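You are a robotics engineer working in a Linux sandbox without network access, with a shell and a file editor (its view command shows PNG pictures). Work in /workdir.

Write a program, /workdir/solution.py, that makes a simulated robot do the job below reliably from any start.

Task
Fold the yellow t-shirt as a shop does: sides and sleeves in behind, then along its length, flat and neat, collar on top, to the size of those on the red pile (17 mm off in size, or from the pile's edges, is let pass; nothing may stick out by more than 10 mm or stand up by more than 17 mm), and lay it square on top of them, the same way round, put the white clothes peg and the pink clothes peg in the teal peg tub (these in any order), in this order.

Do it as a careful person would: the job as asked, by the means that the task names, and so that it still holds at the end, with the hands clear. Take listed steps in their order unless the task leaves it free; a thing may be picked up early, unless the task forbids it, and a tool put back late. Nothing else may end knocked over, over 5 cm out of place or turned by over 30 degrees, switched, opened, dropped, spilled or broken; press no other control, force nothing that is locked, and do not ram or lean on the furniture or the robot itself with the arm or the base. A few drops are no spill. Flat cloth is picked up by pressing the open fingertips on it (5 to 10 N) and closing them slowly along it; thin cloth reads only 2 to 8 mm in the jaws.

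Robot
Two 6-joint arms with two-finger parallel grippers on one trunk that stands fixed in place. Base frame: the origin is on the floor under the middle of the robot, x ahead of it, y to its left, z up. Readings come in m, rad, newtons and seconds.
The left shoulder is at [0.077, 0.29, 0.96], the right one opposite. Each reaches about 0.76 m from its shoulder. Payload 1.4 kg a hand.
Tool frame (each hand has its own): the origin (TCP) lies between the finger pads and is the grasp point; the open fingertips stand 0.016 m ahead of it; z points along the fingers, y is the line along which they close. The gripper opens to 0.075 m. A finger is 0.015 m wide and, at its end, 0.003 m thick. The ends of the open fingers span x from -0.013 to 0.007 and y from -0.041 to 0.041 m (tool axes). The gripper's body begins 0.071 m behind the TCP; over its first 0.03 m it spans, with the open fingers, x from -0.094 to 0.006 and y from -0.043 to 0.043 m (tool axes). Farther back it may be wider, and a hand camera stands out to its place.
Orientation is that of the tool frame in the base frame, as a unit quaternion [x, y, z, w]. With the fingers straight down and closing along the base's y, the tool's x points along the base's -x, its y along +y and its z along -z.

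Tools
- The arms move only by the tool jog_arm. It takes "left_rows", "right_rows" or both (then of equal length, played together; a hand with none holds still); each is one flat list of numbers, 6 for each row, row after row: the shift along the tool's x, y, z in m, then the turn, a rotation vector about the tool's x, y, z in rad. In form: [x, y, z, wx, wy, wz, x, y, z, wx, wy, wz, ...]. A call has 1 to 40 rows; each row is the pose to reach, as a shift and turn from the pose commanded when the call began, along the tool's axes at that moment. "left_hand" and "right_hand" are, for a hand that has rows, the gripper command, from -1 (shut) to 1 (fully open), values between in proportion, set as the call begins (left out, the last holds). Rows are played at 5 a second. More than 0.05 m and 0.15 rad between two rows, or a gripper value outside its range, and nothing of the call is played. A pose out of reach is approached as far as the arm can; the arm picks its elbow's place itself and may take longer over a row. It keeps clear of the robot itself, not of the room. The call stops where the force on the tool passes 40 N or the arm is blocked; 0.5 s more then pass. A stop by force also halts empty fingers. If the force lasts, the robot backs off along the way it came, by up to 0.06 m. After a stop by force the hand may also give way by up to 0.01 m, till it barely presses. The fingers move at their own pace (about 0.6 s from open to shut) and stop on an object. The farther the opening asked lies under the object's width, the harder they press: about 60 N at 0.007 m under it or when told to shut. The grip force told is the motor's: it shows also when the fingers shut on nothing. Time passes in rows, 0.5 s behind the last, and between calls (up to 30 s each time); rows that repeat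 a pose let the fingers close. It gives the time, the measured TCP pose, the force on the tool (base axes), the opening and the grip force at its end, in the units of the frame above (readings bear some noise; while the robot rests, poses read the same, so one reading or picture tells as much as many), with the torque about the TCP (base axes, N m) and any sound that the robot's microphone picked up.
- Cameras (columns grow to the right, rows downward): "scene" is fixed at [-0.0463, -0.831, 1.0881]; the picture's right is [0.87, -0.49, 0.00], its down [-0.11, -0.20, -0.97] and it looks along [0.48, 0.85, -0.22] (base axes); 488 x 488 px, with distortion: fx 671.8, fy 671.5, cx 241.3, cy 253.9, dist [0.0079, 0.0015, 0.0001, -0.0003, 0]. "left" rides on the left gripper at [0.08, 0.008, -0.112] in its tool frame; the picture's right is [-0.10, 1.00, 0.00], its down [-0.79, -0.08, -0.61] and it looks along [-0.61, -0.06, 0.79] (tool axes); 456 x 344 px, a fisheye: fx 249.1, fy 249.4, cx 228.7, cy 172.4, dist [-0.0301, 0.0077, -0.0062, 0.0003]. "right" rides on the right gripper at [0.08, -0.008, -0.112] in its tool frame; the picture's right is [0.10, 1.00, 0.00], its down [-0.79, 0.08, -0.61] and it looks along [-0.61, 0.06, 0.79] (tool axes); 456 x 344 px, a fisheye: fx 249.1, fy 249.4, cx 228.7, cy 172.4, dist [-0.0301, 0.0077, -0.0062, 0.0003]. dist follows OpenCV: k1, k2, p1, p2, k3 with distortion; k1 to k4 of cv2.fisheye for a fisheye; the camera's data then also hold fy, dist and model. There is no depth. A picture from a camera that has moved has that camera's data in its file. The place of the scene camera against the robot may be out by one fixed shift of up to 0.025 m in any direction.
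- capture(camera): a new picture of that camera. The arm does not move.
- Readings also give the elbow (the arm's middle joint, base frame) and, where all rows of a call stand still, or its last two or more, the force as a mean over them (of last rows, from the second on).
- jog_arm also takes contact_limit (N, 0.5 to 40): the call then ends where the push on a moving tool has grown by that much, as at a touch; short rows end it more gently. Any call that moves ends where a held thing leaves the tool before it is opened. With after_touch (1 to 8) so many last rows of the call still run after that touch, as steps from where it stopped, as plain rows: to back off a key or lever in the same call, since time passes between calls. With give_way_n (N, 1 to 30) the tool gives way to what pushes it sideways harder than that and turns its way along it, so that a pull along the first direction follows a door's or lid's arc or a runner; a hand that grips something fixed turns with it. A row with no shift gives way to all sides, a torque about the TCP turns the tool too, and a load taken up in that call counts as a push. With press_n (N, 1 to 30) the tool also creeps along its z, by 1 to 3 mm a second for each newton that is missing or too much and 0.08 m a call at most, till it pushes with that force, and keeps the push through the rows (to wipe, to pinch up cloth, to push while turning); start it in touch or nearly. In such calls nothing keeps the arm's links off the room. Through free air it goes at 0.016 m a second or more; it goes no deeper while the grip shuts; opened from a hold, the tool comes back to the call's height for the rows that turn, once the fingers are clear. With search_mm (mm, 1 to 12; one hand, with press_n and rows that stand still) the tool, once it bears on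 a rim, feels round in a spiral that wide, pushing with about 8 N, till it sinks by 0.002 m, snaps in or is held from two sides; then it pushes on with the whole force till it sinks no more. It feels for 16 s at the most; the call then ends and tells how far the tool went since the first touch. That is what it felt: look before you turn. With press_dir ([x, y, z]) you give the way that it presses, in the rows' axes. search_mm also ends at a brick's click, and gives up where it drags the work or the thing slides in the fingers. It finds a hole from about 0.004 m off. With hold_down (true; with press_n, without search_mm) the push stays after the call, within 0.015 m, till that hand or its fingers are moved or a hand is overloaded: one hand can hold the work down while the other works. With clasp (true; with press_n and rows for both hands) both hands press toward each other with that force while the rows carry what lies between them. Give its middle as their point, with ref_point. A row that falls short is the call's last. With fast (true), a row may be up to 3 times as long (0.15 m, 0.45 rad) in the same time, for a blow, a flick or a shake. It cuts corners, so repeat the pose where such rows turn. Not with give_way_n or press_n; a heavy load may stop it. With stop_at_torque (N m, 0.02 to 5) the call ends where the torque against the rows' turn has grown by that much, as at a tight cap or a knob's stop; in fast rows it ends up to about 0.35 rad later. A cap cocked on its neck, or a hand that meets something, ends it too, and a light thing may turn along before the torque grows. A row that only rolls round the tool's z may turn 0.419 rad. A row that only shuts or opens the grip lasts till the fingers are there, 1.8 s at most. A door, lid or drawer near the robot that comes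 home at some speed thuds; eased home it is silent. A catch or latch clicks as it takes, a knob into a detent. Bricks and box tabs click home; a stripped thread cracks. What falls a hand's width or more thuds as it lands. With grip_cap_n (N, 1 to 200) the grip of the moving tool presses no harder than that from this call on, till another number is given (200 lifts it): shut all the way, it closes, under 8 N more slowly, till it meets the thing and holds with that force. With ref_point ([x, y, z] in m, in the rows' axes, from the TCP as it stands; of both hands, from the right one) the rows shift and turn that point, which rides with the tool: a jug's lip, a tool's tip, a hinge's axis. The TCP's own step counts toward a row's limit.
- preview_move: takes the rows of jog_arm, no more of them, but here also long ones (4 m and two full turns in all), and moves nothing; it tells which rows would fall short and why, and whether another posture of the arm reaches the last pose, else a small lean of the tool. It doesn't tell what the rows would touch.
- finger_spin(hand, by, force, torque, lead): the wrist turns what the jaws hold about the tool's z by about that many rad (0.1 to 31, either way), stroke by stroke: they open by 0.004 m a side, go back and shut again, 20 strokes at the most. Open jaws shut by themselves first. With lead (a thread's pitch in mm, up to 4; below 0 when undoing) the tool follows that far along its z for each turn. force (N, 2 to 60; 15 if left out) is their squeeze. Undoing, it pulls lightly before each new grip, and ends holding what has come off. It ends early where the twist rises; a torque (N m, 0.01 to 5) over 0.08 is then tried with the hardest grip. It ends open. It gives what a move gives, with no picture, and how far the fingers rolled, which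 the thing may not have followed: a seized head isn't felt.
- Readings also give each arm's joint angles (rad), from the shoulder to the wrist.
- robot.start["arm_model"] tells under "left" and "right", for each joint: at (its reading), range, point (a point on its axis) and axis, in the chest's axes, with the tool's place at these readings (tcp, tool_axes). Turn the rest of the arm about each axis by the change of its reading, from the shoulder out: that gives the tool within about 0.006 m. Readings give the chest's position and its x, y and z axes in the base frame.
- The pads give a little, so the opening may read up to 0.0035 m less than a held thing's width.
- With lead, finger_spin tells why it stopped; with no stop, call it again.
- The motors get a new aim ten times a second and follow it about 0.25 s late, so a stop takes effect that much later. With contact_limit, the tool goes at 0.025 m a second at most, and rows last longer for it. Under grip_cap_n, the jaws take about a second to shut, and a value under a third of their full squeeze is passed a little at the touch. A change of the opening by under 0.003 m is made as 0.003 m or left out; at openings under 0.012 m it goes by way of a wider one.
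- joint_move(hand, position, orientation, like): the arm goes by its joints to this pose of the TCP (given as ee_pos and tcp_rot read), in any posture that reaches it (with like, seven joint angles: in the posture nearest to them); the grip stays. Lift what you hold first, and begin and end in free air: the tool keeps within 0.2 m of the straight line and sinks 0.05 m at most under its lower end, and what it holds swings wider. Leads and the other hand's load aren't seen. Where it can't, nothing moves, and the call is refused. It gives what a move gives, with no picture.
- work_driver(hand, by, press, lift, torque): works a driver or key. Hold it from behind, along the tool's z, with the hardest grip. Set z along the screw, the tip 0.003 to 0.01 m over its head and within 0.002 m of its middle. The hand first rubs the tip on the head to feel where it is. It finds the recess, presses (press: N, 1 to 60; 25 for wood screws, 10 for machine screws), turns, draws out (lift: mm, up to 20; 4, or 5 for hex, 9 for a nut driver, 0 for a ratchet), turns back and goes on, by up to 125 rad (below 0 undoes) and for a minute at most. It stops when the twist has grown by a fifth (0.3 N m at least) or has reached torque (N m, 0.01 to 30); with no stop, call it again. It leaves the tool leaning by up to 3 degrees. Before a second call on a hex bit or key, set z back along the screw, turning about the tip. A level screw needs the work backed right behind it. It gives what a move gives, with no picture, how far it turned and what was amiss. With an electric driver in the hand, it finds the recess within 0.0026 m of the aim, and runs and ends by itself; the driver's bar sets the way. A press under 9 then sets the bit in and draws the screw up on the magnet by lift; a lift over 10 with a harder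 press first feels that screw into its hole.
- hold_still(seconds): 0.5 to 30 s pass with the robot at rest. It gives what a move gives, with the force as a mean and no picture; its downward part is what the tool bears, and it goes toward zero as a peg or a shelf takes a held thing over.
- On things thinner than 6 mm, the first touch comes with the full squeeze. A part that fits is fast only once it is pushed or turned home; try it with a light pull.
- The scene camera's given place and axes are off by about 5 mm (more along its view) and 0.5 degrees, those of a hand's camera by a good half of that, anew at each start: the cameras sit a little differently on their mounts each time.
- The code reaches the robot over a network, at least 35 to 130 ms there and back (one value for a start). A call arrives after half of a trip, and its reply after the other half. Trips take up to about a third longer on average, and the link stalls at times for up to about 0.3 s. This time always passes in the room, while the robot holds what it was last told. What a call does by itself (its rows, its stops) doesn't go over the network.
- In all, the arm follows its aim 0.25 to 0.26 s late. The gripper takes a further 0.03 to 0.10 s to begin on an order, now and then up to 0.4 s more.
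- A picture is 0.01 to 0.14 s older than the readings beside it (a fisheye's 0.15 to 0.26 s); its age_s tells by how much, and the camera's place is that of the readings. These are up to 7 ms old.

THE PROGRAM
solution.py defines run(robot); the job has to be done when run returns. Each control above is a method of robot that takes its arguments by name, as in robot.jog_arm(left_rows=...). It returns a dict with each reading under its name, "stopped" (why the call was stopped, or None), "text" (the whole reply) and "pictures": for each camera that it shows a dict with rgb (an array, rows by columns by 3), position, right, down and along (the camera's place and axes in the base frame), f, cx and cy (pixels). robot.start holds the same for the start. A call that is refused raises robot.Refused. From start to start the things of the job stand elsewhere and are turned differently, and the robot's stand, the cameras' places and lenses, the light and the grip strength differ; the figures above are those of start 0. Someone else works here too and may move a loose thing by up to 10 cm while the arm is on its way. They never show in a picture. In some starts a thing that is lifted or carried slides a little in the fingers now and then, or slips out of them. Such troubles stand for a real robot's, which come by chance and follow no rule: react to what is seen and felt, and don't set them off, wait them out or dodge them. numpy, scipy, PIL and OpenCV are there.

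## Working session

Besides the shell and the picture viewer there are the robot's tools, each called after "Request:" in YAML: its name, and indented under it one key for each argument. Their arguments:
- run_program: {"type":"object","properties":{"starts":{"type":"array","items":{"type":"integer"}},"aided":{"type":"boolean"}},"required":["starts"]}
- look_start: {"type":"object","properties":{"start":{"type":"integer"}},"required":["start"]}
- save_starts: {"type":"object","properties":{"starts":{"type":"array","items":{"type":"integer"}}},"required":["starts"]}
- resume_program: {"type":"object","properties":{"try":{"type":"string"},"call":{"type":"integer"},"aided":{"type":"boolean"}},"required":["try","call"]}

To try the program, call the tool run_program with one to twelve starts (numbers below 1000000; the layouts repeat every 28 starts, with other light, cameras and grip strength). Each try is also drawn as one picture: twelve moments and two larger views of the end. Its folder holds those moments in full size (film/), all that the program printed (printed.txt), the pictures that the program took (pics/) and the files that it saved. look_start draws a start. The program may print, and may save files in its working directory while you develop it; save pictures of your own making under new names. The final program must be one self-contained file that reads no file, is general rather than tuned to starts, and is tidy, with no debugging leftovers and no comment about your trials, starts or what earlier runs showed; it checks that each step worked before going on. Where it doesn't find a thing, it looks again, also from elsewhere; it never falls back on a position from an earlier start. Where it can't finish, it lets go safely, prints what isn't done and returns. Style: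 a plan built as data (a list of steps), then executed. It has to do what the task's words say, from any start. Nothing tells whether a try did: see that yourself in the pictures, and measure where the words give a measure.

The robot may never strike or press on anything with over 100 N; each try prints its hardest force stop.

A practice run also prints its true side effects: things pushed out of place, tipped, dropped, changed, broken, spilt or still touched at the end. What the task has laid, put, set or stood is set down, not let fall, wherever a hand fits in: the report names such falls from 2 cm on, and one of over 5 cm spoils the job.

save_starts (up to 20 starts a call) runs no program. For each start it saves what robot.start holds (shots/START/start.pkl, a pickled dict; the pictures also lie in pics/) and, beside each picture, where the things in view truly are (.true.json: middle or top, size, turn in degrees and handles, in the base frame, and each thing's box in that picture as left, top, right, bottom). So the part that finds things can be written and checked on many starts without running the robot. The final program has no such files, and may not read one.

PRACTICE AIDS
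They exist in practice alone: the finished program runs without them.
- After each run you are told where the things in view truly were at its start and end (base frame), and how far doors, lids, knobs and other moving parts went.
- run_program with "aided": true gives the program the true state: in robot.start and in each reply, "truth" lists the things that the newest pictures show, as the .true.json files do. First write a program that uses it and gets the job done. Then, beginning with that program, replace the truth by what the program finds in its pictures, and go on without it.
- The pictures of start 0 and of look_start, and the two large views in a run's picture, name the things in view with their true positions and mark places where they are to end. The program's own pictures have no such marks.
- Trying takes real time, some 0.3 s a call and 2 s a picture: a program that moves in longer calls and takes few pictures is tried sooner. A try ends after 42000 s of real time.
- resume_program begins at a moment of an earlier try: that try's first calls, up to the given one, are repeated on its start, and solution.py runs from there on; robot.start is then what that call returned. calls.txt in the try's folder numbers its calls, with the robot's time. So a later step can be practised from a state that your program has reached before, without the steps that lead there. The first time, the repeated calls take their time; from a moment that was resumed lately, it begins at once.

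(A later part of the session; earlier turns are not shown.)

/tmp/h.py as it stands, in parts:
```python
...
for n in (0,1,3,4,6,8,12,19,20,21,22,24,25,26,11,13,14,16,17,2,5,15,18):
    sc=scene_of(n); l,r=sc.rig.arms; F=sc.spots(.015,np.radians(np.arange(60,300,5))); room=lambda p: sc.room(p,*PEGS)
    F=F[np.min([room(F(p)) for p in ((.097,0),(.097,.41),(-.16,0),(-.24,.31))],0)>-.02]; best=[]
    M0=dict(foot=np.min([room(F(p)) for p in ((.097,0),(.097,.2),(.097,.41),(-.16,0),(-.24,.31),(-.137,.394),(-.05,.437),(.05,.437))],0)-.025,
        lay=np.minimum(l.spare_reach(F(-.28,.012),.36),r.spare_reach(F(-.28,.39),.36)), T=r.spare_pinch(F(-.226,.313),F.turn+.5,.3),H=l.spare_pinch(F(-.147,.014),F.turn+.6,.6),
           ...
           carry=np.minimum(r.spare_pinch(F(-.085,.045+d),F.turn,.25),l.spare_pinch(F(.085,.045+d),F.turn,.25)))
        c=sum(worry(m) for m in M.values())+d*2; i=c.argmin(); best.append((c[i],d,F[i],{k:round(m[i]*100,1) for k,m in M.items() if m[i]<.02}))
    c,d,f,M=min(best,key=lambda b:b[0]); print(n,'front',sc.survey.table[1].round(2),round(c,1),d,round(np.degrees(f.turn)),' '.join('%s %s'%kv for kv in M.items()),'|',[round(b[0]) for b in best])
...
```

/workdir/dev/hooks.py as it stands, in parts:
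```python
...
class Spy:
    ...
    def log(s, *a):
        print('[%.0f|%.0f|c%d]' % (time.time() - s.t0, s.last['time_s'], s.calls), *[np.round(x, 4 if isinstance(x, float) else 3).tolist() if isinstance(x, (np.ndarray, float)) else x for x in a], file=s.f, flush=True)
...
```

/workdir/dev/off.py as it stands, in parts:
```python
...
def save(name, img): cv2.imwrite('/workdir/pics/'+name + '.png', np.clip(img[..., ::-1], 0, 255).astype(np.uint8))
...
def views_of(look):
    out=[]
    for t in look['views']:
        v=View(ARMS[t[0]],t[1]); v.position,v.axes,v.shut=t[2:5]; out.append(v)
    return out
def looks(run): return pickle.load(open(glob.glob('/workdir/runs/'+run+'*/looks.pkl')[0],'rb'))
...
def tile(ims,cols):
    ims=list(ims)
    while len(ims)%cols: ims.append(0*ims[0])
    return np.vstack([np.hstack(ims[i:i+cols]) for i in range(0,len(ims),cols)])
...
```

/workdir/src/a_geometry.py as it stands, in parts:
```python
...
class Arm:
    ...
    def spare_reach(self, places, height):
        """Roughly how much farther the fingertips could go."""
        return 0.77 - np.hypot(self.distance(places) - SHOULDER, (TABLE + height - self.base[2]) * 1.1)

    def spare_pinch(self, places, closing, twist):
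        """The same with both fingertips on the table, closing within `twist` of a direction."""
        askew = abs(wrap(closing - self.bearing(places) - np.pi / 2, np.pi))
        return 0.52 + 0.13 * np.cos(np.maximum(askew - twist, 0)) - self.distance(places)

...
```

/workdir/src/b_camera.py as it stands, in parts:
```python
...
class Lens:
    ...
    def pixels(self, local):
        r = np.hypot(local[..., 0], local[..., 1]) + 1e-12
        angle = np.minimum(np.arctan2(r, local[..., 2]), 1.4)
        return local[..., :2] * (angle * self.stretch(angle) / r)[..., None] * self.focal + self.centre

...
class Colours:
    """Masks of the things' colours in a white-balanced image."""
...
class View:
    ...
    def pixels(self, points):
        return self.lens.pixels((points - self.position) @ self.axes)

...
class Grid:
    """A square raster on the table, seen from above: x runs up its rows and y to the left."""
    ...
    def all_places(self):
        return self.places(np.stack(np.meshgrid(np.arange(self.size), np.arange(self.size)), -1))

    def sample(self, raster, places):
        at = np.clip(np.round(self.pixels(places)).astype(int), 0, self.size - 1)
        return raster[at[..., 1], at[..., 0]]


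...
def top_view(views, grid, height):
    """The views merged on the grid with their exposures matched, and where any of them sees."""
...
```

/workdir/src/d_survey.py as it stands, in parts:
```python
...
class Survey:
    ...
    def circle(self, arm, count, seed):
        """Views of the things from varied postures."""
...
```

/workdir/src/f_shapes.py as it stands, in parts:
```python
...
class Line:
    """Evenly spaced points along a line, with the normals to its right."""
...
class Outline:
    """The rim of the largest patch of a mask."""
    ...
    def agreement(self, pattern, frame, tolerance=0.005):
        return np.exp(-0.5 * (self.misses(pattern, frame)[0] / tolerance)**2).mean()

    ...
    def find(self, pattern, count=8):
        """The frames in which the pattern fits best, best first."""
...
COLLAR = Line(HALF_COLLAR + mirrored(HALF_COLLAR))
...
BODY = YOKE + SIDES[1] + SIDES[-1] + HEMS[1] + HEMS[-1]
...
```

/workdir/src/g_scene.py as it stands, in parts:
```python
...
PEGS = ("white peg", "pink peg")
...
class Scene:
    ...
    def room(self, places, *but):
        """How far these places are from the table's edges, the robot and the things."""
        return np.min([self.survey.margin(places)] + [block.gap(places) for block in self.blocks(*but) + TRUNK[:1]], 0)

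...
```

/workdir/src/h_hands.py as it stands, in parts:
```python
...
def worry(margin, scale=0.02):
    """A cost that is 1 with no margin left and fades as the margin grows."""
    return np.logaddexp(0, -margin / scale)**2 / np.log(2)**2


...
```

View /workdir/pics/tmp.png

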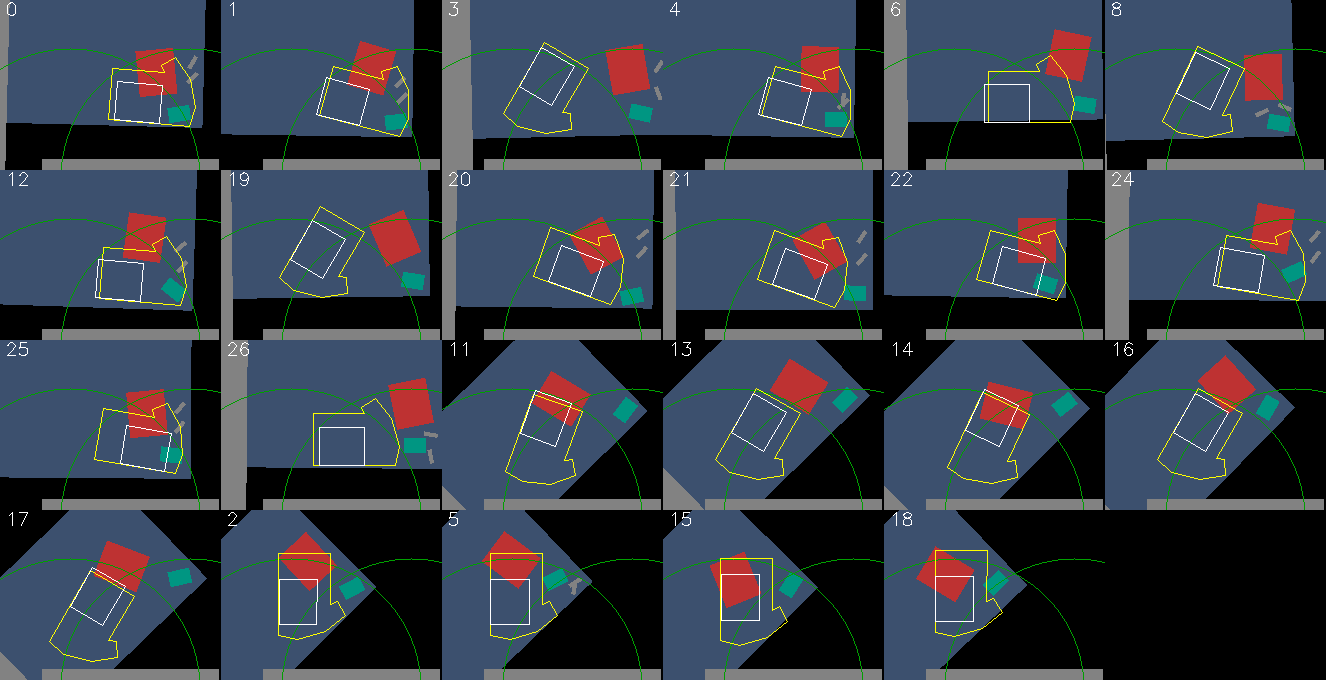

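```bash
cd /workdir && python3 - <<'EOF'
s=open('/tmp/h.py').read()
s=s.replace("room=lambda p: sc.room(p,*PEGS)","G=Grid((.5,.1),1.2,.005); R=sc.room(G.all_places(),*PEGS); room=lambda p: G.sample(R,p)")
s=s.replace("for p in ((.097,0),(.097,.2),(.097,.41),(-.16,0),(-.24,.31),(-.137,.394),(-.05,.437),(.05,.437))","for p in Line([(.097,0),(.097,.41),(0,.43),(-.137,.394),(-.24,.31),(-.195,.24),(-.16,.258),(-.16,0),(.097,0)],.04).points")
s=s.replace("c=sum(worry(m) for m in M.values())+d*2","c=sum(worry(m) for m in M.values())+d*2+10*worry(M['foot']+.005,.005)+10*worry(M['pack']+.005,.005)").replace("np.arange(60,300,5)","np.arange(30,330,5)")
open('/tmp/h.py','w').write(s)
EOF
python3 /tmp/h.py
```

```text
0 front 0.32 43.9 0.1 70 foot -0.2 H -5.4 carry -6.6 | [75, 62, 44, 48, 89, 155]
1 front 0.27 14.8 0.1 75 foot 0.5 H -1.4 tow -0.4 carry -4.1 | [44, 24, 15, 20, 44, 72]
3 front 0.27 1.4 0.15 30 foot 1.7 H 0.8 | [6, 3, 2, 1, 2, 3]
4 front 0.27 10.2 0.1 70 foot 0.4 H -2.0 tow 0.3 carry -2.3 | [24, 16, 10, 17, 36, 47]
6 front 0.35 25.0 0.15 30 foot -0.3 H -2.7 sh -1.6 carry -4.2 | [62, 43, 31, 25, 26, 35]
8 front 0.26 7.6 0.1 70 foot 0.5 H -0.7 tow -1.2 carry -1.3 | [18, 10, 8, 15, 30, 53]
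12 front 0.26 18.8 0.1 80 foot 0.7 H -1.7 tow -0.7 carry -4.9 | [50, 29, 19, 24, 48, 69]
19 front 0.32 14.1 0.15 30 foot 0.0 H 1.5 sh -2.3 tow 0.7 carry -2.9 | [30, 19, 14, 14, 17, 35]
20 front 0.26 16.4 0.1 80 foot 0.2 H -2.3 tow -0.7 carry -3.8 | [43, 27, 16, 23, 38, 58]
21 front 0.25 10.7 0.1 80 foot 0.6 H -1.6 tow -2.2 carry -1.6 | [30, 15, 11, 19, 30, 58]
22 front 0.31 40.8 0.1 65 foot -0.3 H -2.7 sh 1.6 carry -7.3 | [71, 54, 41, 46, 84, 151]
24 front 0.3 14.5 0.1 60 foot 0.3 H -3.6 carry -2.6 | [24, 19, 15, 16, 36, 59]
25 front 0.26 16.9 0.1 75 foot 0.1 H 0.6 tow -1.9 carry -4.2 | [46, 26, 17, 24, 42, 59]
26 front 0.31 6.4 0.15 30 foot 0.3 H -1.4 sh 1.4 carry -0.8 | [25, 16, 9, 6, 7, 9]
11 front 0.16 11.9 0.15 165 foot 0.5 T -1.7 tow -2.3 pack 1.2 carry -1.7 | [15, 27, 17, 12, 20, 39]
13 front 0.21 1.4 0 40 foot 1.2 sh 0.9 carry 1.1 | [1, 2, 2, 4, 11, 27]
14 front 0.16 22.2 0.15 170 foot -0.0 T -3.7 tow -2.1 pack 1.4 carry -3.1 | [68, 43, 25, 22, 34, 51]
16 front 0.22 3.1 0 45 foot 0.2 sh 1.4 carry 0.3 | [3, 4, 9, 17, 27, 53]
17 front 0.17 11.8 0.15 165 foot 0.2 T -2.3 tow -0.8 pack 0.4 carry -1.4 | [15, 27, 15, 12, 21, 42]
2 front 0.31 109.8 0.15 135 foot -0.2 H 1.4 tow -9.2 pack -0.5 carry -9.5 | [174, 180, 130, 110, 169, 235]
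5 front 0.36 188.6 0.15 135 foot -0.1 T -2.2 H 0.7 sh -1.4 tow -9.2 pack -0.1 carry -15.7 | [362, 321, 239, 189, 277, 448]
15 front 0.31 88.0 0.15 105 foot -0.6 lay 0.7 H -6.5 sh -1.8 tow -3.7 carry -8.4 | [280, 192, 126, 88, 110, 163]
18 front 0.37 448.0 0.1 140 foot -1.3 T -5.1 sh -4.8 tow -10.3 pack 0.2 carry -23.8 | [535, 514, 448, 472, 514, 519]
```

View /workdir/pics/tmp.png

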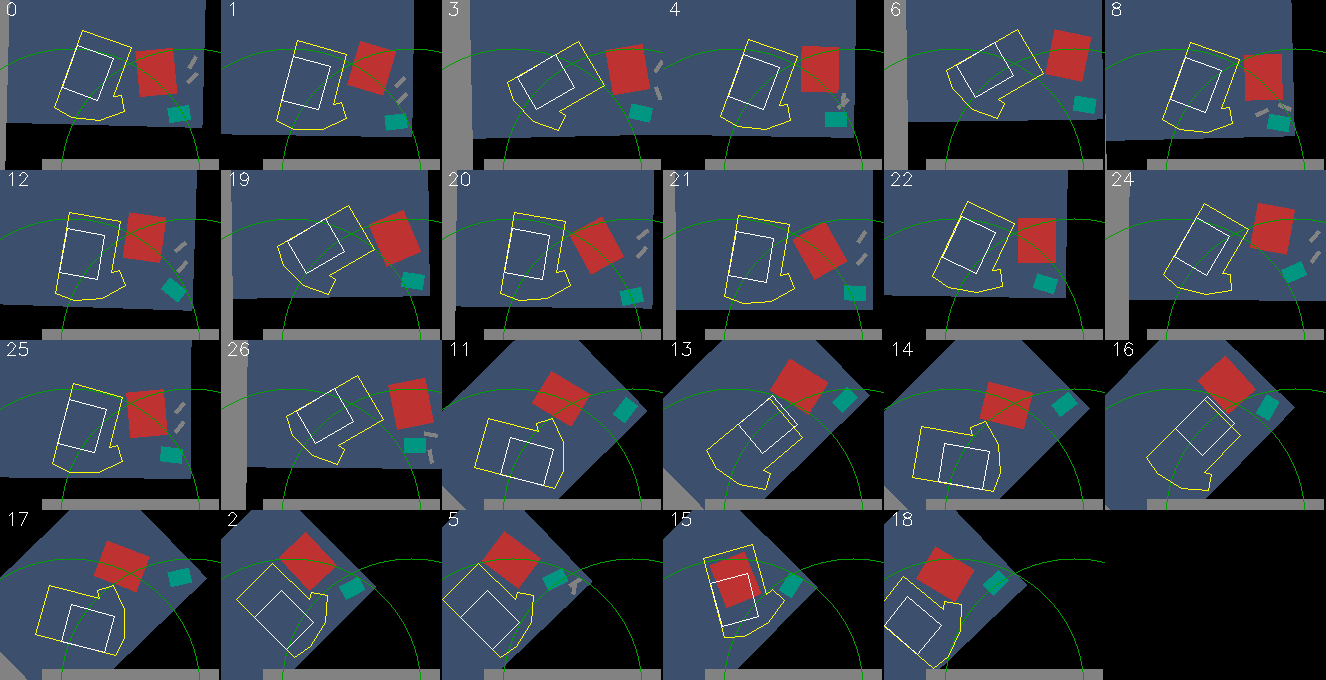

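```bash
cd /workdir && python3 - <<'EOF'
s=open('/tmp/h.py').read()
a=s.index(",\n        sh="); b=s.index("        c=sum(worry")
s=s[:a]+''')
    for d,k in itertools.product((0,.05,.1,.15),(1,-1)):
        M=dict(M0,sh=np.minimum(l.spare_pinch(F(k*.083,.4),F.turn+k*.85,.2),r.spare_pinch(F(-k*.083,.4),F.turn-k*.85,.2)),cross=k*F.across[:,1]*.16+.08,tow=np.min([l.spare_reach(F(k*.083,.42+d),.08)-.04,r.spare_reach(F(-k*.083,.42+d),.08),F(.083,.42+d)[:,0]-.2,F(-.083,.42+d)[:,0]-.2],0),pack=np.min([room(F(x,.29+d)) for x in (-.095,0,.095)],0)-.01,
           end=np.minimum(r.spare_reach(F(-k*.08,.02+d),.03),l.spare_reach(F(k*.08,.02+d),.03))-.06)
'''+s[b:]
s=s.replace("np.arange(30,330,5)","np.arange(85,230,5)").replace("best.append((c[i],d,F[i],{k:round(m[i]*100,1) for k,m in M.items() if m[i]<.02}))","best.append((c[i],d,F[i],{k:round(m[i]*100,1) for k,m in M.items() if m[i]<.02}|{'k':k}))").replace("+d*2+","+d*8+")
open('/tmp/h.py','w').write(s)
EOF
python3 /tmp/h.py
```

```text
0 front 0.32 45.1 0.15 85 foot 0.0 lay 1.6 H -7.2 sh -0.1 tow 0.5 pack -0.2 end -2.9 k 1 | [106, 132, 72, 96, 51, 76, 45, 83]
1 front 0.27 13.0 0.1 85 foot 1.0 H -3.5 tow 1.0 end -2.0 k 1 | [34, 109, 21, 88, 13, 58, 19, 42]
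3 front 0.27 5.4 0.1 155 foot 0.9 lay 1.3 T -0.9 H -0.7 k 1 | [11, 7, 6, 6, 5, 6, 7, 8]
4 front 0.27 12.9 0.1 85 foot 1.2 H -3.5 tow 1.0 end -2.0 k 1 | [29, 60, 18, 43, 13, 23, 18, 19]
6 front 0.35 72.0 0.15 85 foot 0.0 lay 0.3 H -8.7 sh -1.2 tow 2.0 pack -0.6 end -4.0 k 1 | [83, 97, 78, 87, 72, 85, 72, 88]
8 front 0.26 8.3 0.1 85 foot 1.3 H -2.1 tow -0.5 end -0.9 k 1 | [22, 54, 12, 30, 8, 13, 18, 17]
12 front 0.26 9.7 0.1 85 foot 0.2 H -2.1 tow -0.5 end -0.9 k 1 | [32, 128, 14, 86, 10, 62, 18, 42]
19 front 0.32 34.5 0.1 85 foot 0.2 H -6.3 end -4.2 k 1 | [60, 58, 51, 43, 35, 40, 35, 42]
20 front 0.26 9.4 0.1 85 foot 0.3 H -2.1 tow -0.5 end -0.9 k 1 | [28, 54, 13, 35, 9, 22, 18, 25]
21 front 0.25 7.8 0.05 85 foot 0.3 H -1.8 end -1.4 k 1 | [16, 35, 8, 32, 8, 16, 17, 15]
22 front 0.31 37.9 0.15 85 foot 1.0 lay 1.6 H -7.2 sh -0.1 tow 0.5 pack 0.7 end -2.9 k 1 | [88, 141, 58, 118, 42, 80, 38, 87]
24 front 0.3 26.2 0.1 85 foot -0.2 H -4.9 end -3.1 k 1 | [60, 65, 38, 43, 26, 33, 26, 35]
25 front 0.26 8.6 0.1 85 foot 0.7 H -2.1 tow -0.5 end -0.9 k 1 | [29, 98, 13, 60, 9, 35, 18, 24]
26 front 0.31 19.9 0 180 foot 0.2 T -5.7 pack 1.9 k 1 | [20, 32, 20, 27, 20, 27, 26, 37]
11 front 0.16 7.5 0.1 165 foot 0.7 T 0.4 tow -2.5 end 1.1 k -1 | [24, 30, 24, 11, 10, 7, 10, 10]
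13 front 0.21 4.6 0.05 85 foot 1.2 tow -1.5 end 0.1 k 1 | [5, 63, 5, 26, 12, 8, 9, 9]
14 front 0.16 12.9 0.1 175 foot 0.2 T -3.4 tow -1.3 pack 1.7 end 1.5 k -1 | [40, 37, 32, 18, 17, 13, 18, 17]
16 front 0.22 6.8 0 85 foot 0.1 tow 0.4 end -2.0 k 1 | [7, 84, 9, 41, 16, 14, 13, 11]
17 front 0.17 5.9 0.1 165 foot 1.0 T -0.9 tow -1.0 end 0.7 k -1 | [25, 30, 18, 12, 9, 6, 11, 10]
2 front 0.31 87.8 0.15 130 foot -0.3 H 0.0 tow -9.0 pack 1.3 end -8.2 k 1 | [103, 332, 101, 228, 95, 156, 88, 133]
5 front 0.36 147.6 0.15 135 foot -0.1 T -2.2 H 0.7 sh -1.4 tow -9.2 pack -0.1 end -12.9 k 1 | [219, 503, 207, 370, 186, 267, 148, 221]
15 front 0.31 66.7 0.15 105 foot -0.6 lay 0.7 H -6.5 sh -1.8 tow -3.7 end -5.2 k 1 | [213, 423, 141, 324, 90, 244, 67, 189]
18 front 0.37 378.1 0.1 140 foot -1.3 T -5.1 sh -4.8 tow -10.3 pack 0.2 end -20.8 k 1 | [485, 738, 462, 602, 378, 502, 404, 533]
```

View /workdir/pics/tmp.png

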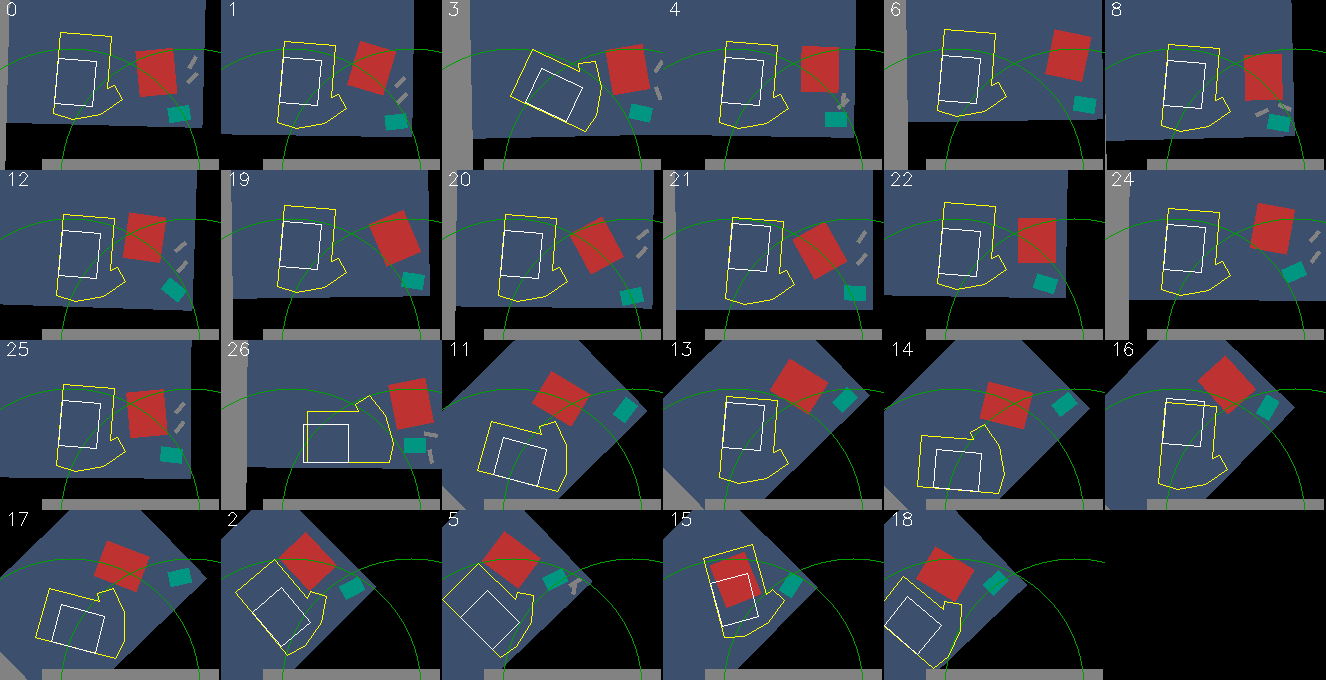

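```bash
cd /workdir
cat dev/x2.py | cut -c1-220; cat > /tmp/i.py <<'EOF'
exec(open('/workdir/dev/off.py').read())
ims=[]
for run in ('007_start10','007_start122','007_start150','007_start178','007_start206','011','012','013'):
    for i,lk in enumerate(looks(run)[:5]):
        if i==0 and run[:3]!='007': continue
        g=Grid(lk['c'],.34,.0015); im,_=top_view(views_of(lk),g,.005); C=Colours(im); o=Outline(ndimage.binary_opening(C.shirt),g); im=np.ascontiguousarray(im)
        red=np.log(C.smooth[...,0]/C.smooth[...,1]); blue=np.log(C.smooth[...,2]/C.smooth[...,1]); m=(o.mask>0)&~C.shirt&(red>.3)
        f=o.find(COLLAR)[0]; a=o.agreement(COLLAR,f,.003); fb=o.find(BODY)[0]
        for p in f(COLLAR.points): cv2.circle(im,tuple(g.pixels(p).astype(int)),2,(0,255,0) if a>.8 else (0,0,0),-1)
        for k,c in zip(lk['K'],'hHsSn'): cv2.putText(im,c,tuple(g.pixels(k).astype(int)),0,.9,(255,0,0),2)
        cv2.putText(im,'%.2f %.2f a%.3f p%d'%(a,o.agreement(BODY,fb),o.area,m.sum()),(5,25),0,.8,(255,255,255),2); ims.append(cv2.resize(im,(280,280),interpolation=cv2.INTER_AREA))
        if m.sum()>300: print(run,i,np.percentile(red[m],[10,50,90]).round(2),np.percentile(blue[m],[10,50,90]).round(2))
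save('tmp',tile(ims,7))
EOF
python3 /tmp/i.py
```

```text
def run(robot):
    x = X(robot); rig = x.rig; l, r = rig.arms; mode = START // 28
    x.look(half=.15, count=1)
    def inner(i, d=.02):
        K = x.keys(); return K[i, :2] + unit(K[5, :2] - K[i, :2]) * d
    if mode % 3 == 0:
        x.pinch({l: (inner(4), None)}); x.hang_lay(l, (.68, .16), (.3, .16), shake=mode % 2); x.look()
    elif mode % 3 == 1:
        x.pinch({l: (inner(3), None)}); x.hang_lay(l, (.44, -.03), (.44, .5), shake=mode % 2); x.look()
    else:
        x.pinch({l: (inner(4), None)}); x.hang_lay(l, (.44, -.03), (.44, .5), shake=mode % 2); x.look()
        K = x.keys(); i = int(K[1, 1] < K[0, 1])
        x.pinch({l: (inner(i), None)}); x.hang_lay(l, (.44, -.03), (.44, .5), shake=mode % 2); x.look()
    for rep in range(2):
        K = x.keys(); pair = (2, 3) if mode < 6 else (0, 1)
        i, j = sorted(pair, key=lambda k: -K[k, 1]); a, b = inner(i), inner(j)
        if norm(a - b) < .12 or r.distance(b) > .66:
            x.pinch({l: (b, None)}); rig.move({l: [x.at(l, b, .1), x.at(l, (.4, -.02), .1), x.at(l, (.4, -.02), .02)]}, .06); x.release(l); x.look(); a, b = inner(i), inner(j)
        x.pinch({l: (a, None), r: (b, None)}); x.lay2(.42 if mode < 6 else .28); x.look()
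        if x.spy.truth['yellow t-shirt']['lies_open'] > .9 or time.time() - x.spy.t0 > 900: break
007_start206 1 [0.38 0.53 1.12] [-0.97 -0.79 -0.54]
007_start206 2 [0.37 0.53 1.12] [-0.99 -0.79 -0.54]
007_start206 3 [0.38 0.55 1.18] [-1.   -0.8  -0.56]
013 1 [0.41 0.65 1.08] [-0.92 -0.77 -0.29]
013 2 [0.39 0.6  1.06] [-0.94 -0.78 -0.29]
```

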